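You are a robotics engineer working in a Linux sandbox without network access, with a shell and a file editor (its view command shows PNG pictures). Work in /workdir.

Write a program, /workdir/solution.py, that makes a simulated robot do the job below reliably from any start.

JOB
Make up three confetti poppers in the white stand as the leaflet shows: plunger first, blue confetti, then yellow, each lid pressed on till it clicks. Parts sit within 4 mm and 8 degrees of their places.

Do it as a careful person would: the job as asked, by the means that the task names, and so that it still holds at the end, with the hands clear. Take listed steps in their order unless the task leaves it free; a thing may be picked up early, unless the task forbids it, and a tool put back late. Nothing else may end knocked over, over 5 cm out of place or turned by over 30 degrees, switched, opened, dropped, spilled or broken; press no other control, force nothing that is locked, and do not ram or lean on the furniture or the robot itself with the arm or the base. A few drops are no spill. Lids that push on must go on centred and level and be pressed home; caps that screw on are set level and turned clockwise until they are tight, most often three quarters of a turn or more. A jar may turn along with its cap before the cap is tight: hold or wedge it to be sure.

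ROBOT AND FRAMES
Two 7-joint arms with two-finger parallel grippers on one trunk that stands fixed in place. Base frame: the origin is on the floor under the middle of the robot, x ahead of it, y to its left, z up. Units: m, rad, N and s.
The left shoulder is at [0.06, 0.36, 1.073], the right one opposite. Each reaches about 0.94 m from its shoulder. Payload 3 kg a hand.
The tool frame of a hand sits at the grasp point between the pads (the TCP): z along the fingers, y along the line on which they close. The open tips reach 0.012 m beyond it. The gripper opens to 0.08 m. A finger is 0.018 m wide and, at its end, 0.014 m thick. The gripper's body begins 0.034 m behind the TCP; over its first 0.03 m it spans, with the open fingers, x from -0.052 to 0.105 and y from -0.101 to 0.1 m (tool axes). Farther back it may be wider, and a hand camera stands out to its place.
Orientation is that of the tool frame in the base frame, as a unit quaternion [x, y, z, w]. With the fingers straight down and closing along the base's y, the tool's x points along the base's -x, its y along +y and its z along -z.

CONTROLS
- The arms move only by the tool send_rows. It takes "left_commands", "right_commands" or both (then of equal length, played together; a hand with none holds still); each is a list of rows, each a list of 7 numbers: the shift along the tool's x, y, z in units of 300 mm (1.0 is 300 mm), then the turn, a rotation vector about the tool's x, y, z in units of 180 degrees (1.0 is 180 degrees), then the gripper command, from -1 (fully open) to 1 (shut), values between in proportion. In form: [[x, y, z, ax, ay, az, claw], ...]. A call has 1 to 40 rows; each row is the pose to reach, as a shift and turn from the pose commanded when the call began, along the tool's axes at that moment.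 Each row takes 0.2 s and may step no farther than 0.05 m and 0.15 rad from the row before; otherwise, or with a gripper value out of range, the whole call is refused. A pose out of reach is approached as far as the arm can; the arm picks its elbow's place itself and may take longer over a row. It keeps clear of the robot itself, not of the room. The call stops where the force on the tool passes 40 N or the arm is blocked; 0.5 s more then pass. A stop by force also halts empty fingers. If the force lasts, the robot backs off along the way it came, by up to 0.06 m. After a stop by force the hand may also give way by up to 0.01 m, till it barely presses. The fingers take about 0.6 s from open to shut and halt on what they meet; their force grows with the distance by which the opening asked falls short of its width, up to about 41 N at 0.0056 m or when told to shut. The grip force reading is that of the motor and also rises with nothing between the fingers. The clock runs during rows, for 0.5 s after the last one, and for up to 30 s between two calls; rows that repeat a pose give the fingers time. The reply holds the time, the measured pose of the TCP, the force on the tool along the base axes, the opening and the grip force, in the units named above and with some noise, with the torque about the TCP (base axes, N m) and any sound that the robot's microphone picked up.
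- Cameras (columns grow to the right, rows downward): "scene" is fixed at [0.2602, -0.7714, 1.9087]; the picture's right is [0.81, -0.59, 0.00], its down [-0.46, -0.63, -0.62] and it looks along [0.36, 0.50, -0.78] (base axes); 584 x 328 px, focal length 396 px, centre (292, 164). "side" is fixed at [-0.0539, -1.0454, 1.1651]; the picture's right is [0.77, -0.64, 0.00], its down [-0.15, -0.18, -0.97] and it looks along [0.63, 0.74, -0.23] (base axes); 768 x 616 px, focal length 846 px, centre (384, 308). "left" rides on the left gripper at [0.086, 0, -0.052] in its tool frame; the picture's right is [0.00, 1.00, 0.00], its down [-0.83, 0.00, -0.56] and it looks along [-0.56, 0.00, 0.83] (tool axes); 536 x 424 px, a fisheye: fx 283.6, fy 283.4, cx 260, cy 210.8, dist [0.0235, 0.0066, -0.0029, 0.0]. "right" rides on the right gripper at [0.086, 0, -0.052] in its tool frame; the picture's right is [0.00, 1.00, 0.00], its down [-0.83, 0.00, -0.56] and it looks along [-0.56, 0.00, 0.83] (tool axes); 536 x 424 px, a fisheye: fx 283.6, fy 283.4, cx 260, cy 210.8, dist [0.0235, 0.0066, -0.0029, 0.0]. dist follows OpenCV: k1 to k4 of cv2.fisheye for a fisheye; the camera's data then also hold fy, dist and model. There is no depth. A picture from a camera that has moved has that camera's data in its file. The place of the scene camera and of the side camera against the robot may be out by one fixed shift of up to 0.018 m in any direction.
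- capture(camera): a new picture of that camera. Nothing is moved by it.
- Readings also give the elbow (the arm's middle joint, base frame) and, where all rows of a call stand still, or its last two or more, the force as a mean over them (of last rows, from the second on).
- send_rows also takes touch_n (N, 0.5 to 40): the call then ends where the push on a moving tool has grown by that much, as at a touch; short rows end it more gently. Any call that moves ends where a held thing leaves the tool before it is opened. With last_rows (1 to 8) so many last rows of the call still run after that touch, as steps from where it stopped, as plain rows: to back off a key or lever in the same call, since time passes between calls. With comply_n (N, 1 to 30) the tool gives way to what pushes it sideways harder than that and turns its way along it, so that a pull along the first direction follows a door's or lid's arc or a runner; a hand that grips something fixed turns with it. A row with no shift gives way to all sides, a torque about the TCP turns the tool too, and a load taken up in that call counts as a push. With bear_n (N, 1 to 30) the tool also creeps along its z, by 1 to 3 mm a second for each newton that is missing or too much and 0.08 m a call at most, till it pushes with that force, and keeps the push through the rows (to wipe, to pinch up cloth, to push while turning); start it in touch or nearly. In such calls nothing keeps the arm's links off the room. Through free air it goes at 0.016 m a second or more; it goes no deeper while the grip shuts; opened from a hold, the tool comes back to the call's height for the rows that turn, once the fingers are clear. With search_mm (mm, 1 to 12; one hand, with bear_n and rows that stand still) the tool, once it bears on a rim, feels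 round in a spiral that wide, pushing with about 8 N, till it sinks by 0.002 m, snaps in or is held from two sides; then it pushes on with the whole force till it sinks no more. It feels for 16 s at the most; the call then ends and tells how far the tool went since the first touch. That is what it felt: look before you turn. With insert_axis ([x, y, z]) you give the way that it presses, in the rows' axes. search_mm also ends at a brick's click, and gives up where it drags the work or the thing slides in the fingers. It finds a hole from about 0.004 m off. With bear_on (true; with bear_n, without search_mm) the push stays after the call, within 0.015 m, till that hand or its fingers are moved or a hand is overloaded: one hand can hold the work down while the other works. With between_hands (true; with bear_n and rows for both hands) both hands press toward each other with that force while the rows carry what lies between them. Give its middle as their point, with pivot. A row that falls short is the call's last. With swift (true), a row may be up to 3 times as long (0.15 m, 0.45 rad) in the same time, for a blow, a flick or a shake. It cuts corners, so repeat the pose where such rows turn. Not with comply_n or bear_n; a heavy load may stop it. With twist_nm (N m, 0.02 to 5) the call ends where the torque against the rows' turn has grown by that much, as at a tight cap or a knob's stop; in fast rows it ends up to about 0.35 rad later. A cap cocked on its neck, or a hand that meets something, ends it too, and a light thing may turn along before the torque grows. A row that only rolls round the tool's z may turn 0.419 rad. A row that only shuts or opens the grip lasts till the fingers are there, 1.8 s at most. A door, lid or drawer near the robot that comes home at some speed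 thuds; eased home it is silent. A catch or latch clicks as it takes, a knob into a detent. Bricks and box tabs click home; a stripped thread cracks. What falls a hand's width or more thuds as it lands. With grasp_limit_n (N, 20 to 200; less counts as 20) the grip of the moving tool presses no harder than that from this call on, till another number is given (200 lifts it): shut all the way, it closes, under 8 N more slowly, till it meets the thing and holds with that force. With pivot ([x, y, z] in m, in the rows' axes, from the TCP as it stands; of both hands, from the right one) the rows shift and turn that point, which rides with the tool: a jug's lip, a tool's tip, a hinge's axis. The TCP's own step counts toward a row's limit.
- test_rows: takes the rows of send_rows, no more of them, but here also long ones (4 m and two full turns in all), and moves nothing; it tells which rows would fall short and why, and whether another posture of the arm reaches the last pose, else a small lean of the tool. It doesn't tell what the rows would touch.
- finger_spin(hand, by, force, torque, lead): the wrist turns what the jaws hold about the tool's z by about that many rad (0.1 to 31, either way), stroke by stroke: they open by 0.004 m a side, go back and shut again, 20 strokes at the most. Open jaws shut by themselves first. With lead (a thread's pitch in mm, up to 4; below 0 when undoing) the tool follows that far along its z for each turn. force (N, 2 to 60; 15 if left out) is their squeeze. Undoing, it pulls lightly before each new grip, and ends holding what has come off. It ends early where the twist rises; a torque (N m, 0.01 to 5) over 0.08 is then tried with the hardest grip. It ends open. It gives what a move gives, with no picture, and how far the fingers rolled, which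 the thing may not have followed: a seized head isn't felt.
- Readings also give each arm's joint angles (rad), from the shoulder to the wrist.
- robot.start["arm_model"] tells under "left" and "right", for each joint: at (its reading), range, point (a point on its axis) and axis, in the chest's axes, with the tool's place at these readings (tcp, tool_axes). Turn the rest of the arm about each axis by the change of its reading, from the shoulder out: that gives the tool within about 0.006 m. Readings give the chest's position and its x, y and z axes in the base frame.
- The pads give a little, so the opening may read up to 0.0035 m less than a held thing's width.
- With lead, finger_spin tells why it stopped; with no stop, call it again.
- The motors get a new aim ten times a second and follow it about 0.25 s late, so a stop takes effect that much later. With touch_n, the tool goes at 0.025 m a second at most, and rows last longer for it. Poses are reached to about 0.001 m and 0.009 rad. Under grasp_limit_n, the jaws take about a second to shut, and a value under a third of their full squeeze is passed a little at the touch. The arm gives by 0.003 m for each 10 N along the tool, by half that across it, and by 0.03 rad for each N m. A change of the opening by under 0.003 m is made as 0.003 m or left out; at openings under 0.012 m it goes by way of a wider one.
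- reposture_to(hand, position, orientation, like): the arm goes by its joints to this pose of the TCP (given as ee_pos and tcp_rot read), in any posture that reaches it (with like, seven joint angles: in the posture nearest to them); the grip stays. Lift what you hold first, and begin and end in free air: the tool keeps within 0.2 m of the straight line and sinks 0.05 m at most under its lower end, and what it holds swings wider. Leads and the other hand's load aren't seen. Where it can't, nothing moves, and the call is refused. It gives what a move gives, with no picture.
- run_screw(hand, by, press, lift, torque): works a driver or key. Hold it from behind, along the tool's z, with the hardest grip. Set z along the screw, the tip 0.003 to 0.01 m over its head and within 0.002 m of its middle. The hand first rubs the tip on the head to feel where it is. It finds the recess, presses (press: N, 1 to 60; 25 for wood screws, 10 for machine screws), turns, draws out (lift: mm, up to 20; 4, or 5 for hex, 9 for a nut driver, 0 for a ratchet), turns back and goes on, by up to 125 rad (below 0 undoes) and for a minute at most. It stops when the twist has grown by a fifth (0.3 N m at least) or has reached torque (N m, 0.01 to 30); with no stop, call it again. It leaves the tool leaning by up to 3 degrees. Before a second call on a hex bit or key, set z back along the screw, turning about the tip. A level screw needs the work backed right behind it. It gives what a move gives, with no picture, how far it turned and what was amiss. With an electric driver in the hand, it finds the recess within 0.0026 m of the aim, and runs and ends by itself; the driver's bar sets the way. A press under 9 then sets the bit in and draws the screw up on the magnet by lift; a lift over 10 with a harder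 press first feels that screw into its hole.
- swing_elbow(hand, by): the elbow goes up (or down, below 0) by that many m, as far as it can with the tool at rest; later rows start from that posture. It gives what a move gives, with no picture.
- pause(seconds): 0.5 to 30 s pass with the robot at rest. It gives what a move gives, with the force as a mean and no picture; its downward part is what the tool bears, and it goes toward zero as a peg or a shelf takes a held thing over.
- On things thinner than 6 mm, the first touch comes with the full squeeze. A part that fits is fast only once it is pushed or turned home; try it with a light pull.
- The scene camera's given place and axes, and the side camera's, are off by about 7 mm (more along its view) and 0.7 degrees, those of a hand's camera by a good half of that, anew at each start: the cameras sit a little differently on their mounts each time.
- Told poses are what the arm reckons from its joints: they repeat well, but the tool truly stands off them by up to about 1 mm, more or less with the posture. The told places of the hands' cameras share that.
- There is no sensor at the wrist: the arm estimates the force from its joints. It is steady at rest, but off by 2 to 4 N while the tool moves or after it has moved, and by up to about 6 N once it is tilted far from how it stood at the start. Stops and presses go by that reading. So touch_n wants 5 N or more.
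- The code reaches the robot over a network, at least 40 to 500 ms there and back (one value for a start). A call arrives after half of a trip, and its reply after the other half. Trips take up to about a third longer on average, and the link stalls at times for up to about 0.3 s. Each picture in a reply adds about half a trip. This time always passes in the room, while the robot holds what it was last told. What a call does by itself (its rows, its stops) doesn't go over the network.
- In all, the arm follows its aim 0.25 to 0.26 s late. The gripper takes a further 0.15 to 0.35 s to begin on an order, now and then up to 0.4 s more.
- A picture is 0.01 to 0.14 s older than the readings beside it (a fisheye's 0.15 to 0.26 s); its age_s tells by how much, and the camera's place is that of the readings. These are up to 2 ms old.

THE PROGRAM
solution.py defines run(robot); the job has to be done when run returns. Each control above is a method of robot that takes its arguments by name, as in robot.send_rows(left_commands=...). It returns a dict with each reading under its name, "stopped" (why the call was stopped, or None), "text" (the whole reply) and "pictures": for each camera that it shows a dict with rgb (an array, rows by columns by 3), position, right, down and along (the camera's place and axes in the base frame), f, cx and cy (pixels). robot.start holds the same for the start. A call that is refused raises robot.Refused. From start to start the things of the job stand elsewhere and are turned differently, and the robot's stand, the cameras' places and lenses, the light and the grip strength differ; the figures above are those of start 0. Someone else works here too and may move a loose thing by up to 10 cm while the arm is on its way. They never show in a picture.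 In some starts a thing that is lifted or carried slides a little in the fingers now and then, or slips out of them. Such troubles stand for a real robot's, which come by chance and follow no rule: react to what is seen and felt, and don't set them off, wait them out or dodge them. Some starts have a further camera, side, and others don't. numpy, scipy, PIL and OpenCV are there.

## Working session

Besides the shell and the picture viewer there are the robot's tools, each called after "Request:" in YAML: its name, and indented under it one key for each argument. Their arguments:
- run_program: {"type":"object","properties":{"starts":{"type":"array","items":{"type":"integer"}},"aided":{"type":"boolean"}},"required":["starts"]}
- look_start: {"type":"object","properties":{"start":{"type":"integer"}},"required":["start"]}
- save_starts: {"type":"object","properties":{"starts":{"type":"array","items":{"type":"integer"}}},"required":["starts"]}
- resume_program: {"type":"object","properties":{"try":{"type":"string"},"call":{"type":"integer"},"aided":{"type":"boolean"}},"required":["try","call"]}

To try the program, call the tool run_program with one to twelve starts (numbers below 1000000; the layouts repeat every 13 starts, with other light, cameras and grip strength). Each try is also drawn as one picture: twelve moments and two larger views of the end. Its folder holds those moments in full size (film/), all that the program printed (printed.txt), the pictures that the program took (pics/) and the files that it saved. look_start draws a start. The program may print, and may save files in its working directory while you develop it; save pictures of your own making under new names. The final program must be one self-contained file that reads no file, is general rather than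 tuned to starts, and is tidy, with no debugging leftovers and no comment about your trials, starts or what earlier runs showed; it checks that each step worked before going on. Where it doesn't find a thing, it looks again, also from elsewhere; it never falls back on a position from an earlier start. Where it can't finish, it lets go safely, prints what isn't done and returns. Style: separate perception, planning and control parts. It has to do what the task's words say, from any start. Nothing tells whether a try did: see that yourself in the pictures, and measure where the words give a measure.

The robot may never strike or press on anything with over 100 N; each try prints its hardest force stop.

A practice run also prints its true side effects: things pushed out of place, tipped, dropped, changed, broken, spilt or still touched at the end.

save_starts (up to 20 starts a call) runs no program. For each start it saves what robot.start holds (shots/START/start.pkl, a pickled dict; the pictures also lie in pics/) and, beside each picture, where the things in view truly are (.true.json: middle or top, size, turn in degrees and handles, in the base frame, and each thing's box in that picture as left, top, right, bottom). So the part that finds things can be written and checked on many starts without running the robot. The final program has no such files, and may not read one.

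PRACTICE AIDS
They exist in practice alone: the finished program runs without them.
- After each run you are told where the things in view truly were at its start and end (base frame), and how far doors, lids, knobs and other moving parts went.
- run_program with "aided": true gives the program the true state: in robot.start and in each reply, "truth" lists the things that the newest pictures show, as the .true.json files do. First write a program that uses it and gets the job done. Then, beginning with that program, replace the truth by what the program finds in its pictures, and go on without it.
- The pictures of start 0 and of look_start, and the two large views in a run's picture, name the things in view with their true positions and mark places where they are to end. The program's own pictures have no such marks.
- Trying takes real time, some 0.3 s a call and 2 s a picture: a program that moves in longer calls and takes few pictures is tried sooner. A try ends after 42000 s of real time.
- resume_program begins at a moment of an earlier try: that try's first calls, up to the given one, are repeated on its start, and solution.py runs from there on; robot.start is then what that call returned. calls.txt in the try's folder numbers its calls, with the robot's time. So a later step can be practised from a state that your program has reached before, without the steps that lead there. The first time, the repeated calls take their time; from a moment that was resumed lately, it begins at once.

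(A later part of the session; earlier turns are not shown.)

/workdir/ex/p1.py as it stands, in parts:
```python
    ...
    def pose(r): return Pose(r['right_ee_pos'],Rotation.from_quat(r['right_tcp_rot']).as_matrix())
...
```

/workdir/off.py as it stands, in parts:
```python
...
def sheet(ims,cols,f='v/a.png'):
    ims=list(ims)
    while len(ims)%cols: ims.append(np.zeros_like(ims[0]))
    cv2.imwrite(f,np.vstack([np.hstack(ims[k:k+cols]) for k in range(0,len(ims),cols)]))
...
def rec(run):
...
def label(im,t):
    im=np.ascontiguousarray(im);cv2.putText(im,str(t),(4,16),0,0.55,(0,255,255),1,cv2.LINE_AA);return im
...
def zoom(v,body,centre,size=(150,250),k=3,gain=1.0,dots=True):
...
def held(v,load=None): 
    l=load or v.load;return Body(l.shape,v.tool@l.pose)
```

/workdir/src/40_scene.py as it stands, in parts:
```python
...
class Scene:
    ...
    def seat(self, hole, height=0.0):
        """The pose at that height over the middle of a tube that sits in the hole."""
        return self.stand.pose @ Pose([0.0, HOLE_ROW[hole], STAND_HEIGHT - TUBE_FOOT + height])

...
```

```bash
cd /workdir && cat src/50_motion.py src/52_grasp.py
```

```text
# ---------------------------------------------------------------- planning: clearance, postures and routes

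FULL_OPENING = 0.08
CAMERA_IN_TOOL, CAMERA_SIGHT = np.array([0.086, 0.0, -0.052]), np.array([-0.56, 0.0, 0.83])
FAR = 0.05


def hand_axes(azimuth, pitch):
    """Tool axes with the fingers down and the camera toward the azimuth, then raised by the pitch."""
    c, s = np.cos(pitch), np.sin(pitch)
    return turn(azimuth, 2) @ np.array([[c, 0.0, s], [0.0, -1.0, 0.0], [s, 0.0, -c]])


def skin(solids, spacing):
    """Points on the surfaces of the solids."""
    points = []
    for solid in solids:
        ticks = [np.linspace(-h, h, int(np.ceil(2 * h / spacing)) + 1) for h in solid.half]
        grid = np.stack(np.meshgrid(*ticks), -1).reshape(-1, 3)
        grid = grid[(np.abs(grid) >= solid.half - 1e-9).any(1)]
        if solid.round:
            grid[:, :2] = unit(grid[:, :2]) * np.abs(grid[:, :2]).max(1, keepdims=True)
        points.append(solid.pose.apply(grid))
    return np.concatenate(points)


HAND_SKIN = skin([Solid(solid.pose, solid.half + 0.002) for solid in HAND_BODY + HAND_FITTINGS], 0.017)


def hand_skin(opening, load=None):
    """Points on the hand in the tool frame, and on its load (a body posed in that frame)."""
    pieces = [HAND_SKIN, skin(finger_solids(opening), 0.007)]
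    return np.concatenate(pieces + ([skin(load.solids(), 0.008)] if load else []))


def clearance(solids, points, radii=0.0):
    """For each set of points (... x N x 3), as spheres, the gap to the nearest solid, FAR at most."""
    gaps = np.full(points.shape[:-1], FAR)
    radii = np.broadcast_to(radii, gaps.shape)
    x, y, z = np.moveaxis(points, -1, 0).copy()
    for solid in solids:
        centre, extent = solid.pose.p, np.abs(solid.pose.R) @ solid.half + FAR + radii.max()
        near = (np.abs(x - centre[0]) < extent[0]) & (np.abs(y - centre[1]) < extent[1]) & (z < centre[2] + extent[2])
        if near.any():
            gaps[near] = np.minimum(gaps[near], solid.distance(points[near]) - radii[near])
    return gaps.min(-1)


def hand_clearance(solids, poses, points):
    """The clearance of points of the tool frame at each tool pose."""
    gaps = [clearance(solids, np.array([pose.apply(points) for pose in poses[k:k + 100]]))
            for k in range(0, len(poses), 100)]
    return np.concatenate(gaps) if gaps else np.zeros(0)


def rise_clear(solids, points, least=0.03):
    """How far the points have to go up to be clear of the solids."""
    heights = np.arange(least, 0.25, 0.005)
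    return heights[np.argmax(clearance(solids, points + heights[:, None, None] * UP) > 0.008)]


def link_clearance(model, solids, q):
    """The clearance of the wrist, forearm and elbow in each posture."""
    position, rotation, elbow, wrist = model.forward(q)
    spheres = [(position - back * rotation[..., 2], 0.047) for back in (0.13, 0.16, 0.19, 0.23)]
    spheres += [(wrist + share * (elbow - wrist), 0.085) for share in (0.0, 0.25, 0.5, 0.75, 1.0)]
    return clearance(solids, np.stack([centre for centre, _ in spheres], -2), [r for _, r in spheres])


def best_posture(model, pose, solids, near, travel_cost=0.04):
    """The easiest posture for a pose and its cost: elbow high, joints off their limits, close to `near`."""
    q = model.postures(pose)
    margin = np.minimum(q - JOINT_RANGE[:, 0], JOINT_RANGE[:, 1] - q)
    q, margin = q[margin.min(1) > 0.13], margin[margin.min(1) > 0.13]
    if not len(q):
        return None, np.inf
    margin[:, 3] *= 0.6
    gap = link_clearance(model, solids, q)
    cost = (3.0 * (1.40 - model.forward(q)[2][:, 2]) + 12.0 * (np.maximum(0.35 - margin, 0.0) ** 2).sum(1)
            + 0.08 * (q[:, 0] ** 2 + q[:, 2] ** 2) + travel_cost * np.abs(q - near).sum(1) + 10.0 * (FAR - gap))
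    cost[gap < 0.008] = np.inf
    return (q[cost.argmin()], cost.min()) if np.isfinite(cost.min()) else (None, np.inf)


def nearest_posture(model, pose, near):
    """The posture that the arm slides into from `near`, or None if there is none close by."""
    q = model.postures(pose, step=0.01)
    q = q[np.minimum(q - JOINT_RANGE[:, 0], JOINT_RANGE[:, 1] - q).min(1) > 0.08]
    change = np.linalg.norm(q - near, axis=1)
    return q[change.argmin()] if len(q) and change.min() < 0.8 else None


def sweep_clearance(model, solids, points, start, end):
    """The least clearance on the straight way between two postures, less the slack that mid-way needs."""
    share = np.linspace(0, 1, int(np.abs(end - start).max() / 0.06) + 6)
    q = start + share[:, None] * (end - start)
    gaps = np.minimum(hand_clearance(solids, [model.tool(a) for a in q], points), link_clearance(model, solids, q))
    needed = np.minimum(0.022, np.minimum(gaps[0] + 0.05 * share, gaps[-1] + 0.05 * (1 - share)) - 0.002)
    return (gaps - needed).min()


def plan_route(model, solids, points, start, end):
    """Postures to pass from start to end, as low as clears everything; None if there is no such way."""
    def raised(q, lift):
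        tool = model.tool(q)
        inward = unit((model.shoulder - tool.p) * [1, 1, 0])
        return nearest_posture(model, tool.shifted(lift * (UP + 0.3 * inward)), q)

    routes = [[end]]
    for lift in (0.03, 0.06, 0.1, 0.15, 0.2):
        first, middle, last = raised(start, lift), raised((start + end) / 2, lift), raised(end, lift)
        routes += [[middle, end], [first, end], [last, end], [first, last, end], [first, middle, last, end]]
    for route in routes:
        if all(q is not None for q in route) and all(sweep_clearance(model, solids, points, a, b) >= 0
                                                     for a, b in zip([start] + route, route)):
            return route
    return None


def viewpoint(eye, azimuth, pitch):
    """The tool pose that puts the camera at eye; the angles are in degrees."""
    axes = hand_axes(np.radians(azimuth), np.radians(pitch))
    return Pose(eye - axes @ CAMERA_IN_TOOL, axes)


def view_of(point, distance, azimuth, pitch):
    """The tool pose from which the camera looks at a point; the angles are in degrees."""
    sight = hand_axes(np.radians(azimuth), np.radians(pitch)) @ CAMERA_SIGHT
    return viewpoint(point - distance * sight, azimuth, pitch)


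def least_turn(start, end):
    """The smallest rotation that takes one direction into another."""
    return from_rotvec(unit(np.cross(start, end)) * angle_between(start, end))


def aimed(tool, load, goal):
    """The tool pose, turned as little as may be, that puts the load's middle and axis on those of the goal."""
    axes = least_turn(tool.R @ load.pose.axis, goal.axis) @ tool.R
    return Pose(goal.p - axes @ load.pose.p, axes)
# ---------------------------------------------------------------- planning: grips and transfers

SPINS = np.radians(np.arange(0, 360, 10))
RELEASE_GAP = 0.005
EASY = 3.0


class Grip:
    """A way to hold a round part: the tool's pose in the part's frame, up to a spin about the part's axis."""

    def __init__(self, hold, width, cost):
        self.hold, self.width, self.cost = hold, width, cost

    def tools(self, pose):
        return [pose @ Pose(R=turn(spin, 2)) @ self.hold for spin in SPINS]


def side_grip(pitch, lowest, radius, cost):
    """Pads on opposite sides of a round wall, reaching down the part's axis to the height `lowest`."""
    angle = np.radians(pitch)
    height = lowest + PAD_HALF * (abs(np.cos(angle)) + abs(np.sin(angle)))
    return Grip(Pose(height * UP, hand_axes(0.0, angle)) @ Pose(-PAD_CENTRE * UP), 2 * radius, cost)


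def face_grips(ends, radius, cost):
    """Pads on two end faces, with their middles at that radius from the axis."""
    return [Grip(Pose([radius + PAD_CENTRE, 0.0, np.mean(ends)], [[0, 0, -1], [-side, 0, 0], [0, side, 0]]),
                 ends[1] - ends[0], cost) for side in (-1, 1)]


def fitting_grips(shape):
    """The grips by which a part can be put into its place, each with a cost for being awkward."""
    if shape is TUBE:
        return [side_grip(pitch, lowest, TUBE.radius, ((pitch + 20) / 70) ** 2 + extra)
                for pitch in range(-75, 91, 15) for lowest, extra in ((0.016, 0.0), (0.002, 0.3))
                if abs(pitch) >= 45 or not extra]
    if shape is PLUNGER:
        return [side_grip(pitch, PLUNGER_NECK, PLUNGER.radius, ((pitch + 40) / 30) ** 2) for pitch in range(-70, 1, 10)]
    lowest, spread = (-0.003, 40) if shape is not LID else (-0.0035, 30)
    return [side_grip(pitch, lowest, shape.radius, ((pitch - 20) / spread) ** 2) for pitch in range(-20, 61, 10)]


def moving_grips(shape):
    """The grips by which a part can be moved to a better place on the board."""
    if shape is PLUNGER:
        pitches = [sign * pitch for sign in (-1, 1) for pitch in (45, 60, 77, 95)]
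        return (face_grips((PLUNGER_NECK, PLUNGER.top), 0.015, 0.0)
                + [side_grip(pitch, 0.024, PLUNGER.radius, 0.2) for pitch in pitches]
                + [side_grip(pitch, 0.003, 0.003, 0.5) for pitch in pitches])
    if shape is TUBE:
        return fitting_grips(shape) + face_grips((TUBE_FOOT, TUBE_RIM), 0.021, 1.0)
    lowest = -0.008 if shape is not LID else -0.0035
    return [side_grip(pitch, lowest, shape.radius, ((pitch - 10) / 50) ** 2) for pitch in range(-20, 71, 10)]


class Stance:
    """Where the hand takes or leaves a part, and the posture from which it comes straight down to there."""

    def __init__(self, part, tool, opening, rise, posture, cost):
        self.part, self.tool, self.opening, self.rise, self.posture, self.cost = part, tool, opening, rise, posture, cost


def best_stance(arm, scene, grip, part, gap, surroundings, limit):
    """The best spin of a grip round a part, with the fingers open by the gap; None if none costs less than limit."""
    ground, obstacles = surroundings
    opening = min(grip.width + 2 * gap, FULL_OPENING)
    points = hand_skin(opening)
    tools = [tool for tool in grip.tools(part.pose)
             if tool.axis[2] < 0.05 and np.linalg.norm(tool.p - 0.207 * tool.axis - arm.model.shoulder) < 0.81]
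    tools = list(itertools.compress(tools, hand_clearance(ground, tools, points) > 0.0005))
    gaps = hand_clearance(obstacles, tools, points)
    best = None
    for k in np.argsort(-gaps):
        tool, crowding = tools[k], (0.008 / max(gaps[k], 1e-4)) ** 2
        if gaps[k] < 0.0025 or crowding > limit:
            break
        posture, effort = best_posture(arm.model, tool, ground + obstacles, arm.joints, travel_cost=0.01)
        effort += 1.5 * sum(np.linalg.norm(tool.p - other.p) < 0.02 and np.linalg.norm(tool.R - other.R) < 0.45
                            for other in scene.setbacks)
        if crowding + effort >= limit:
            continue
        rise = rise_clear(scene.skyline(), np.concatenate([tool.apply(points[::3]), skin(part.solids(), 0.01)]), 0.04)
        above = nearest_posture(arm.model, tool.shifted(rise * UP), posture)
        way = [tool.shifted(height * UP) for height in np.arange(rise, 0.0, -0.015)]
        if above is not None and hand_clearance(obstacles, way, points).min() > min(gaps[k] - 0.001, 0.006):
            best = Stance(part, tool, opening, rise, above, crowding + effort)
            limit = best.cost
    return best


class Transfer:
    """How one arm takes a part and where it leaves it."""

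    def __init__(self, arm, grip, pick, place, cost):
        self.arm, self.grip, self.pick, self.place, self.cost = arm, grip, pick, place, cost


def plan_transfer(arms, scene, part, grips, goals, limit=16.0):
    """The cheapest transfer of a part to one of the goals (pose, cost), or None."""
    at_part = scene.surroundings(part, without=part)
    goals = [(Body(part.shape, pose), extra) for pose, extra in goals]
    at_goals = [scene.surroundings(goal, without=part) for goal, _ in goals]
    best = None
    for grip, arm in itertools.product(sorted(grips, key=lambda grip: grip.cost), arms):
        pick = None
        for gap, extra in ((0.008, 0.0), (0.004, 0.8)):
            stance = best_stance(arm, scene, grip, part, gap, at_part, (pick.cost if pick else limit - grip.cost) - extra)
            if stance:
                pick, stance.cost = stance, stance.cost + extra
        for (goal, extra), around in zip(goals, at_goals) if pick else ():
            spent = grip.cost + pick.cost + extra
            place = best_stance(arm, scene, grip, goal, RELEASE_GAP, around, limit - spent)
            if place:
                best = Transfer(arm, grip, pick, place, spent + place.cost)
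                limit = best.cost
    return best


def plan_fitting(arms, scene, part, hole, limit=16.0):
    goal = scene.seat(hole, RELEASES[part.shape])
    return plan_transfer(arms, scene, part, fitting_grips(part.shape), [(goal, 0.0)], limit)


def resting_poses(shape, board):
    """Poses in which a part lies or stands at rest on the open part of the board, in front of the stand."""
    if shape is PLUNGER:
        tilt = np.arctan2(PLUNGER_NECK + PLUNGER.top, PLUNGER.radius - 0.003)
        stances = [(tilt, azimuth) for azimuth in np.radians([180, 140, 100])]
    else:
        stances = [(0.0, 0.0)] + [(np.pi / 2, azimuth) for azimuth in np.radians([180, 140]) if shape is TUBE]
    poses = []
    for (tilt, azimuth), x, y in itertools.product(stances, (-0.10, -0.07), np.arange(-0.15, 0.13, 0.03)):
        pose = Pose([x, y, 0.0], turn(azimuth, 2) @ turn(tilt, 1))
        poses.append(board.pose @ pose.shifted(-skin(Body(shape, pose).solids(), 0.002)[:, 2].min() * UP))
    return poses


def plan_shift(arms, scene, part, hole):
    """A transfer to a place on the board from which the part can be fitted easily, or None."""
    obstacles, here, goals = scene.surroundings(part, without=part)[1], part.pose, []
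    poses = resting_poses(part.shape, scene.board)
    room = hand_clearance(obstacles, poses, skin(part.shape.solids, 0.01))
    handy = [pose for pose, gap in zip(poses, room) if gap > max(0.02, room.max() - 0.02)]
    for part.pose in handy[::max(1, len(handy) // 8)]:
        fitting = plan_fitting(arms, scene, part, hole, EASY + 2.0)
        if fitting:
            goals.append((part.pose, fitting.cost))
    part.pose = here
    return plan_transfer(arms, scene, part, moving_grips(part.shape), sorted(goals, key=lambda goal: goal[1])[:4])


def plan_step(arms, scene, parts, hole):
    """The next transfer toward fitting one of these parts at the hole: (part, transfer, whether it fits it)."""
    def cheapest(plan):
        plans = [(part, plan(arms, scene, part, hole)) for part in parts]
        return min((item for item in plans if item[1]), key=lambda item: item[1].cost, default=(None, None))

    part, fitting = cheapest(plan_fitting)
    if fitting is None or fitting.cost > EASY:
        other, shift = cheapest(plan_shift)
        if shift and (fitting is None or shift.cost < fitting.cost):
            return other, shift, False
    return part, fitting, True
```

```bash
cd /workdir && cat src/60_control.py; cat brief.sh; cat off.py
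```

```text
# ---------------------------------------------------------------- control

GRIP_FORCE, TOUCH_FORCE = 20, 7


class StepFailed(Exception):
    """A step did not work; the text says why."""


class Arm:
    """One arm: its latest readings, what it holds, and its elementary moves."""

    def __init__(self, robot, name):
        self.robot, self.name = robot, name
        self.model = ArmModel(name, robot.start)
        self.mount = Mount()
        self.claw = -1.0
        self.load, self.load_width = None, 0.0
        self.clicks = 0
        self.read(robot.start)

    def read(self, reply):
        self.pose = Pose(reply[self.name + "_ee_pos"], Rotation.from_quat(reply[self.name + "_tcp_rot"]).as_matrix())
        self.joints = np.array(reply[self.name + "_joint angles"])
        self.force = np.array(reply[self.name + "_contact_force"])
        self.opening = reply[self.name + "_opening"]
        self.clicks += any(sound in str(reply.get("heard")) for sound in ("snap", "click"))
        if self.load and self.opening < self.load_width - 0.003:
            self.load = None
            raise StepFailed("it left the fingers")
        return reply

    def rest(self, seconds=0.5):
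        return self.read(self.robot.pause(seconds=seconds))

    def look(self):
        """A picture taken at rest."""
        self.rest()
        return View(self.robot.capture(camera=self.name)["pictures"][self.name], self.mount, self.pose, self.opening)

    def send(self, steps, **options):
        """Plays rows, each a shift (m) and a rotation vector (rad) in the tool's axes."""
        rows = [[*(step[:3] / 0.3).tolist(), *(step[3:] / np.pi).tolist(), self.claw] for step in steps]
        try:
            return self.read(self.robot.send_rows(**{self.name + "_commands": rows}, **options))
        except self.robot.Refused as refusal:
            raise StepFailed(f"a move of the {self.name} arm was refused ({refusal})") from refusal

    def slide(self, target, speed=0.1, **options):
        """Goes straight toward a pose close by; returns how far from it the tool ends."""
        change = self.pose.inverse() @ target
        step = np.append(change.p, to_rotvec(change.R))
        count = max(np.linalg.norm(step[:3]) / (0.2 * speed), np.linalg.norm(step[3:]) / 0.06)
        count = int(np.clip(np.ceil(count), 1, 40))
        self.send([step * (k + 1) / count for k in range(count)], **options)
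        return np.linalg.norm(self.pose.p - target.p)

    def feel(self, target, speed=0.025):
        """Like slide, but a touch ends it."""
        return self.slide(target, speed, touch_n=TOUCH_FORCE)

    def approach(self, target, speed=0.025):
        """Feels its way to a pose where nothing should be in the way."""
        if self.feel(target, speed) > 0.003 and self.feel(target, speed / 2) > 0.003:
            raise StepFailed(f"something is in the way of the {self.name} hand")

    def press(self, force, floor):
        """Pushes down in small steps till a click is heard, the force is reached or the tool is at the floor."""
        self.rest()
        clicks, unloaded, height, sent = self.clicks, self.force[2], self.pose.p[2], 0.0
        down = np.append(-UP @ self.pose.R, np.zeros(3))
        while self.clicks == clicks and self.force[2] - unloaded < force and self.pose.p[2] > floor and sent < 0.05:
            if self.send([down * 0.0025 * share for share in (0.5, 1.0, 1.0)])["stopped"]:
                return self.clicks > clicks
            sent += 0.0025
            log('    press', (self.pose.p[2] - floor) * 1e3, self.force[2] - unloaded, self.opening)
        self.send([-down * (sent - height + self.pose.p[2]) * share for share in (0.25, 0.5, 0.75, 1.0)])
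        return self.clicks > clicks

    def set_opening(self, width, **options):
        self.claw = float(np.clip(1 - 2 * width / FULL_OPENING, -1, 1))
        self.send([np.zeros(6)], **options)

    def grasp(self, load, width):
        """Closes on a part (posed in the tool frame) of that width."""
        self.set_opening(0.0, grasp_limit_n=GRIP_FORCE)
        self.rest()
        log('  gripped', self.opening, width)
        if not max(width - 0.0045, 0.0015) < self.opening < width + 0.003:
            raise StepFailed("the fingers didn't close on it")
        self.load, self.load_width = load, self.opening

    def release(self):
        self.load = None
        self.set_opening(self.opening + 2 * RELEASE_GAP + 0.002)
        self.rest()

    def withdraw(self, solids):
        """Goes straight up till the hand and its load are clear of the solids."""
        points = self.pose.apply(hand_skin(self.opening, self.load))
        if clearance(solids, points) < 0.008:
            start = self.pose
            self.slide(start.shifted(0.015 * UP), 0.04)
            self.slide(start.shifted(rise_clear(solids, points) * UP))

    def reposture(self, posture):
        """One move straight in joint space; False if the robot refuses it."""
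        tool = self.model.tool(posture)
        try:
            reply = self.read(self.robot.reposture_to(hand=self.name, position=tool.p.tolist(), like=posture.tolist(),
                                                      orientation=Rotation.from_matrix(tool.R).as_quat().tolist()))
        except self.robot.Refused:
            log('   REFUSED')
            return False
        if reply["stopped"]:
            raise StepFailed(f"the {self.name} arm was stopped on its way ({reply['stopped']})")
        return True

    def swing(self, posture):
        """Goes straight in joint space, in stretches that keep to the planned way; a load is carried in short ones."""
        start = self.joints
        way = self.model.forward(np.linspace(start, posture, 12))[0]
        length, angle = np.linalg.norm(np.diff(way, axis=0), axis=1).sum(), np.abs(posture - start).max()
        count = int(max(angle / 0.7, length / 0.07) if self.load else angle / 1.3) + 1
        done, stops = 0.0, [k / count for k in range(count, 0, -1)]
        while stops:
            if self.reposture(start + stops[-1] * (posture - start)):
                done = stops.pop()
            elif (stops[-1] - done) * angle > 0.1:
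                stops.append((done + stops[-1]) / 2)
            else:
                raise StepFailed(f"the {self.name} arm can't take a posture")

    def travel(self, posture, solids):
        """Goes to a posture by a route that clears the solids."""
        route = plan_route(self.model, solids, hand_skin(self.opening, self.load), self.joints, posture)
        if route is None:
            raise StepFailed(f"the {self.name} arm has no clear way")
        for q in route:
            self.swing(q)

    def go(self, pose, solids):
        """Travels to a pose; False if it is out of reach or there is no clear way to it."""
        points = hand_skin(self.opening, self.load)
        posture, _ = best_posture(self.model, pose, solids, self.joints, travel_cost=0.15)
        if posture is None or hand_clearance(solids, [pose], points)[0] < 0.004:
            return False
        route = plan_route(self.model, solids, points, self.joints, posture)
        for q in route or ():
            self.swing(q)
        return route is not None
#!/bin/bash
# ./brief.sh RUNPREFIX : unusual events of each try
for d in /workdir/runs/$1*/; do echo "## $(basename $d): $(grep -c '==' $d/log.txt) transfers, $(grep -c 'peck' $d/log.txt) pecks, $(grep -c REFUSED $d/log.txt) refused, $(grep -c 'HEARD snap' $d/log.txt) snaps"; grep -E "==|TROUBLE|FAILED|HEARD [^s]|SLID|END|Error|Traceback| found|peck \([^0]|peck \(0, [^0]" $d/log.txt | grep -v "^ 2[01]/.* found" | sed 's/ confetti//; s/ True$//; s/load SLID/SLID/' | awk '{$1=$1};1' | awk '/==/{h=$1" "$3" "$4" "$5" "$7;next} /peck/{n++;next} /TROUBLE/{next} {if(h!=""){printf "%s:\n",h;h=""}; if(n){printf "   (%d more pecks)\n",n;n=0}; print "   "substr($0,1,110)}'; done
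from solution import *
import solution
if not hasattr(solution,"log"): solution.log=lambda *a:None
import pickle,time,sys,json,glob
np.set_printoptions(precision=4,suppress=True,linewidth=200)
def mkview(p,m): return View(p,m,Pose(*p['tool']),p['opening'])
def survey(s):
    d=pickle.load(open(f'data/survey{s}.pkl','rb'));out={}
    for n in d:
        m=Mount();out[n]=[mkview(p,m) for p in d[n]]
    return out
def truth(s):
    th={}
    for f in glob.glob(f'shots/{s}/pics/*.true.json'):
        for t in json.load(open(f))['things']: th[(t['name'],tuple(t['centre']))]=t
    return list(th.values())
def overlay(v,bodies,blockers=(),k=1,crop=None):
    im=cv2.resize(v.rgb[:,:,::-1].astype(np.uint8),None,fx=k,fy=k,interpolation=cv2.INTER_CUBIC)
    for b in bodies:
        for u in v.project(visible_outline(b,v,blockers)[0]):
            u=(u+0.5)*k-0.5;cv2.circle(im,(int(u[0]*16),int(u[1]*16)),12,(0,0,255),-1,cv2.LINE_AA,4)
    if crop is not None:
        c=v.project(crop[0])*k;im=cv2.getRectSubPix(im,(crop[1],crop[1]),(float(round(c[0])),float(round(c[1]))))
    return im
def sheet(ims,cols,f='v/a.png'):
    ims=list(ims)
    while len(ims)%cols: ims.append(np.zeros_like(ims[0]))
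    cv2.imwrite(f,np.vstack([np.hstack(ims[k:k+cols]) for k in range(0,len(ims),cols)]))
def scene(s):
    V=survey(s);c=pickle.load(open('data/cal.pkl','rb'))[s]
    for n in V: V[n][0].mount.pose=Pose(*c[n])
    for n in V: V[n][0].mount.white=white_of(Body(STAND,Pose(*c['stand'])),V[n])
    return V,Body(BOARD,Pose(*c['board'])),Body(STAND,Pose(*c['stand']))
def centres(s,key): return [np.array(t['centre']) for t in truth(s) if key in t['name']]
SH={'plunger':PLUNGER,'tube':TUBE,'blue':BLUE,'yellow':YELLOW,'lid':LID}
class FakeArm:
    def __init__(self,name,start):
        self.name=name;self.model=ArmModel(name,start);self.joints=np.array(start[name+'_joint angles'])
def world(s):
    c=pickle.load(open('data/cal.pkl','rb'))[s];sc=Scene(Body(BOARD,Pose(*c['board'])),Body(STAND,Pose(*c['stand'])))
    sc.loose=[Body(SH[k],Pose(p,R)) for k,p,R in pickle.load(open(f'data/parts{s}.pkl','rb'))]
    for b in sc.loose:
        if b.shape in TINTS: b.pose.p[2]+=0.0015
    st=pickle.load(open(f'shots/{s}/start.pkl','rb'))
    return sc,[FakeArm(n,st) for n in SIDES]
def desc(t):
    if t is None: return 'None'
    def az(T): return f'{np.degrees(np.arctan2(T.R[1,0],T.R[0,0])):.0f}/{np.degrees(np.arccos(-T.axis[2])):.0f}'
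    return f'{t.arm.name[0]} p{np.degrees(np.arctan2(t.grip.hold.R[2,0],-t.grip.hold.R[2,2])):.0f} {az(t.pick.tool)}>{az(t.place.tool)} c{t.pick.cost:.1f}+{t.place.cost:.1f}'
BYNAME={s.name:s for s in ASSEMBLY}
def rec(run):
    R=pickle.load(open(glob.glob(f'runs/{run}*/rec.pkl')[0],'rb'));ms={}
    for n,(p,w) in R['mounts'].items():
        ms[n]=Mount();ms[n].pose=Pose(*p);ms[n].white=w
    class Views:
        mounts=ms;log=R['log'];raw=R['views']
        def __len__(s): return len(R['views'])
        def __getitem__(s,k):
            p=dict(R['views'][k]);p['rgb']=cv2.imdecode(p['jpg'],1);v=mkview(p,ms[p['arm']]);v.arm=p['arm']
            v.scene=Scene(Body(BOARD,Pose(*p['board'])),Body(STAND,Pose(*p['stand'])))
            v.scene.loose=[Body(BYNAME[n],Pose(*q)) for n,q in p['loose']];v.scene.poppers=[[BYNAME[n] for n in x] for x in p['poppers']]
            v.load=p['load'] and Body(BYNAME[p['load'][0]],Pose(*p['load'][1]));v.force=p['force']
            return v
    return Views()
def label(im,t):
    im=np.ascontiguousarray(im);cv2.putText(im,str(t),(4,16),0,0.55,(0,255,255),1,cv2.LINE_AA);return im
def pic(v): return v.rgb[:,:,::-1].astype(np.uint8)
def zoom(v,body,centre,size=(150,250),k=3,gain=1.0,dots=True):
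    c=v.project(centre);im=cv2.getRectSubPix(v.rgb[:,:,::-1].copy(),size,(float(round(c[0])),float(round(c[1]))))
    im=np.clip((im-im.mean())*gain+128,0,255) if gain!=1 else im
    im=cv2.resize(im,None,fx=k,fy=k,interpolation=cv2.INTER_CUBIC).clip(0,255).astype(np.uint8)
    o=np.round(c)-(np.array(size)-1)/2
    for b in (body if dots else []):
        for u in v.project(visible_outline(b,v,[])[0]):
            u=(u-o+0.5)*k-0.5;cv2.circle(im,(int(u[0]*16),int(u[1]*16)),14,(0,0,255),-1,cv2.LINE_AA,4)
    return im
def held(v,load=None): 
    l=load or v.load;return Body(l.shape,v.tool@l.pose)
```

```bash
cd /workdir && ./brief.sh 011 | head -120
```

```text
## 011_start17: 17 transfers, 15 pecks, 0 refused, 3 snaps
70/425 blue 1 r p20:
   74/451 SLID 0.66 [-2.2 1.6 -0.1] [-0.0 -0.2 -0.0]
83/511 yellow 2 r p30:
   89/542 SLID 0.65 [-3.2 1.5 1.8] [0.0 6.4 0.0]
96/591 yellow 0 r p30:
   100/615 SLID 0.68 [-7.7 1.4 10.0] [0.0 6.3 0.0]
103/629 lid 2 r p30:
   108/659 SLID 0.68 [-2.3 1.8 0.7] [0.0 -5.8 0.0]
116/749 lid 0 r p20:
   122/809 END [5, 5, 5] {0, 1, 2}
## 011_start18: 19 transfers, 15 pecks, 0 refused, 3 snaps
20/84 tube 0 l p-30:
   22/96 FAILED it is no longer where it was seen
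   33/142 found tube ['[14.7 526.1 15.5]90', '[-101.2 55.3 23.0]90']
92/555 blue 0 r p20:
   96/586 SLID 0.69 [-2.2 -0.7 0.7] [0.0 5.5 0.0]
113/690 yellow 0 r p20:
   117/713 SLID 0.68 [-2.4 -1.0 1.0] [0.0 5.2 0.0]
132/840 lid 0 r p20:
   138/896 END [5, 5, 5] {0, 1, 2}
## 011_start19: 20 transfers, 43 pecks, 0 refused, 1 snaps
   19/83 found blue ['[14.3 -285.1 12.4]1', '[-13.4 -427.3 11.9]3', '[-145.9 -405.3 11.6]2']
   19/83 found yellow ['[70.4 -390.3 12.6]1', '[15.0 -200.3 13.9]1', '[157.7 -429.3 12.4]3']
   19/83 found lid ['[-75.8 -285.1 5.7]1', '[-74.8 -200.3 7.1]0', '[-75.7 -370.3 5.0]2']
   19/83 found plunger ['[-147.1 206.7 9.2]71', '[-29.4 264.2 12.0]77', '[-76.8 481.4 3.0]77']
   19/83 found tube ['[-47.9 117.7 42.0]0', '[-124.2 364.8 42.0]0', '[44.0 389.9 42.0]0']
19/83 tube 0 l p-30:
   21/95 FAILED it is no longer where it was seen
   32/142 found tube ['[-109.7 309.9 23.3]90']
62/359 plunger 1 l p-40:
   67/387 SLID 0.48 [-5.0 -0.1 2.3] [-0.2 -7.0 0.2]
   (3 more pecks)
   73/413 SLID 0.53 [4.7 0.2 -1.4] [0.1 10.9 -0.1]
84/494 blue 2 r p40:
   (1 more pecks)
   88/523 SLID 0.81 [-8.9 -0.9 10.4] [0.0 -3.5 0.0]
   90/534 FAILED it doesn't sit in its place
   101/580 found blue ['[-12.7 -423.8 15.5]3']
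101/580 blue 2 r p40:
   106/619 FAILED it doesn't sit in its place
   117/665 found blue ['[-13.4 -427.2 12.2]3']
120/695 blue 2 l p30:
   (5 more pecks)
   132/758 SLID 0.68 [2.0 0.7 -0.9] [0.1 -5.3 0.0]
   (7 more pecks)
   139/807 FAILED it doesn't go in
   150/852 found blue ['[-100.8 -0.9 13.3]2']
   150/852 found blue []
154/875 blue 2 l p20:
   (12 more pecks)
   173/991 FAILED it doesn't go in
   184/1033 found blue ['[-101.5 0.5 16.5]7']
190/1075 blue 0 l p20:
   191/1079 FAILED it is no longer where it was seen
   202/1125 found blue []
   202/1125 found blue ['[46.9 4.5 161.3]3']
204/1137 blue 0 l p30:
   205/1145 FAILED it is no longer where it was seen
   216/1191 found blue []
   216/1191 found blue []
   218/1204 FAILED none is to be seen
   229/1250 found blue []
   229/1250 found blue []
   231/1262 FAILED none is to be seen
   242/1308 found blue []
   242/1308 found blue []
   244/1320 FAILED none is to be seen
   255/1366 found blue []
   255/1366 found blue []
   257/1379 FAILED none is to be seen
   268/1425 found blue []
   268/1425 found blue []
   270/1437 FAILED none is to be seen
   281/1483 found blue []
   281/1483 found blue []
   283/1495 FAILED none is to be seen
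   294/1541 found blue []
   294/1541 found blue []
   296/1554 FAILED none is to be seen
   307/1600 found blue []
   307/1600 found blue []
   309/1612 FAILED none is to be seen
   320/1658 found blue []
   320/1658 found blue []
   322/1670 FAILED none is to be seen
   333/1716 found blue []
   333/1716 found blue []
   335/1729 FAILED none is to be seen
   346/1775 found blue []
   346/1775 found blue []
   348/1788 FAILED none is to be seen
   359/1834 found blue []
   359/1834 found blue []
   361/1846 FAILED none is to be seen
   372/1892 found blue []
   372/1892 found blue []
   374/1905 FAILED none is to be seen
   385/1951 found blue []
   385/1951 found blue []
387/1963 yellow 1 r p30:
   391/1990 SLID 0.71 [1.7 -0.6 -1.0] [-0.1 -7.6 -0.0]
394/2006 lid 1 r p30:
   (2 more pecks)
   402/2082 END [2, 5, 2] {1}
## 011_start20: 14 transfers, 12 pecks, 0 refused, 2 snaps
   19/82 found blue ['[98.5 -201.1 13.3]2', '[13.4 -286.1 13.5]2', '[13.4 -371.3 13.5]2']
   19/82 found yellow ['[98.4 -371.1 14.0]3', '[46.4 -427.9 14.1]1', '[156.7 -428.1 14.0]2']
   19/82 found lid ['[-89.7 -403.2 5.7]1', '[-75.3 -200.1 7.3]1', '[-75.1 -285.1 7.5]1']
   19/82 found plunger ['[-86.7 212.5 31.4]44', '[-87.5 274.8 31.0]44', '[58.8 322.3 19.6]90']
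   19/82 found tube ['[13.8 184.0 42.1]0', '[99.0 438.7 32.9]0', '[32.9 399.1 41.8]0']
43/241 plunger 1 l p-40:
   47/266 SLID 0.51 [-2.4 -0.1 0.9] [-0.1 -3.1 0.1]
55/316 plunger 2 l p-40:
   60/345 SLID 0.57 [-0.1 -0.1 -0.8] [-0.0 -1.9 0.0]
   63/362 FAILED it doesn't sit in its place
   74/406 found plunger []
   74/406 found plunger []
   76/416 FAILED none is to be seen
   87/459 found plunger []
```

```bash
cd /workdir && d=$(ls -d runs/011_start20*); awk -F/ '$1>=55 && $1<=63' $d/log.txt | cut -c1-140; cat t_v.py
```

```text
 55/310     fit 0.62 0.63 [-1.6 -0.0 0.9] [0.3 0.0 -0.3]
 55/312    STOP touch
 55/312   set down [-0.2 0.0 1.7] [-0.9 -0.2 0.3]
 55/316 == plunger 2 l w40 p-40 -9/38>120/40 c0.4+0.5 True
 56/323   seen 0.68 0.68 [-0.5 1.5 1.0] 2.37
 57/327   seen 0.74 0.68 [-0.7 1.6 0.6] 2.34
 57/330   gripped 0.0386 0.0400
 58/339     fit 0.58 0.59 [0.3 -0.2 -0.4] [-0.1 -1.6 0.1]
 58/339   load  0.58 [-0.4 -0.2 0.2] [-0.1 -0.2 0.1]
 58/339     stand 0.63 [0.0 0.7 0.2]
 58/339     tube 0.39 [0.3 -0.5 0.4]
 59/342     fit 0.40 0.52 [-0.6 -0.2 -0.4] [-0.0 -1.7 0.0]
 60/345     fit 0.47 0.57 [-0.1 -0.1 -0.8] [-0.0 -1.9 0.0]
 60/345   load SLID 0.57 [-0.1 -0.1 -0.8] [-0.0 -1.9 0.0]
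 60/345     stand 0.56 [0.3 -0.1 -0.2]
 60/345     tube 0.45 [0.4 -0.6 0.6]
 61/348     fit 0.53 0.54 [-0.1 -0.1 0.5] [0.0 0.8 -0.0]
 61/348   load  0.53 [0.3 -0.1 0.1] [0.0 -0.0 -0.0]
 61/348     stand 0.47 [0.1 0.1 -0.3]
 61/348     tube 0.45 [0.6 -0.5 0.0]
 61/350   peck (0, 0) [0.2 -0.2 1.0] 7.00
 62/359     seated 0.30 0.0680 0.0207
 63/362     seated 0.36 0.0680 0.0103
 63/362   TROUBLE it doesn't sit in its place
 63/362   FAILED it doesn't sit in its place
from off import *
ims=[]
for a in sys.argv[1:]:
    if '_' in a: R=rec(a);continue
    v=R[int(a)];ims.append(cv2.resize(label(overlay(v,[held(v)] if v.load else []),a),None,fx=0.75,fy=0.75,interpolation=cv2.INTER_AREA))
sheet(ims,4)
```

```bash
cd /workdir && export OMP_NUM_THREADS=1 && python3 t_v.py 011_start20 58 63 && ls v/a.png
```

```text
v/a.png
```

```bash
cd /workdir && export OMP_NUM_THREADS=1 && cat > t_x.py <<'E'
from off import *
R=rec('011_start20')
ims=[]
for k in (58,59,60,61,62,63):
    v=R[k];sc=v.scene
    c=sc.seat(2,0.03).p
    ims.append(label(zoom(v,[held(v)] if v.load else [],c,(200,260),2,dots=False),k))
    print(k,[(t['name'],np.round(np.array(t['centre'])*1e3,1),t.get('tilt')) for t in R.raw[k]['truth']['things'] if 'plunger' in t['name'] and t['centre'][2]>0.82] if isinstance(R.raw[k]['truth'],dict) else [(t['name'],np.round(np.array(t['centre'])*1e3,1)) for t in R.raw[k]['truth'] if 'plunger' in t['name'] and t['centre'][2]>0.82], v.load and held(v).pose.p*1e3, sc.seat(2).p*1e3)
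sheet(ims,3)
E
python3 t_x.py
```

```text
58 [('popper plunger', array([801., 153., 950.]))] [800.4079 154.5893 950.7235] [800.0849 154.6666 859.6463]
59 [('popper plunger', array([801., 153., 889.]))] [800.1893 154.1171 889.1931] [800.0849 154.6666 859.6463]
60 [('popper plunger', array([801., 153., 899.]))] [800.0893 154.0171 898.8931] [800.0849 154.6666 859.6463]
61 [('popper plunger', array([801., 153., 880.]))] [800.6782 154.0753 881.0845] [800.0849 154.6666 859.6463]
62 [('popper plunger', array([802., 152., 870.]))] None [800.0849 154.6666 859.6463]
63 [('popper plunger', array([802., 152., 870.]))] None [800.0849 154.6666 859.6463]
```

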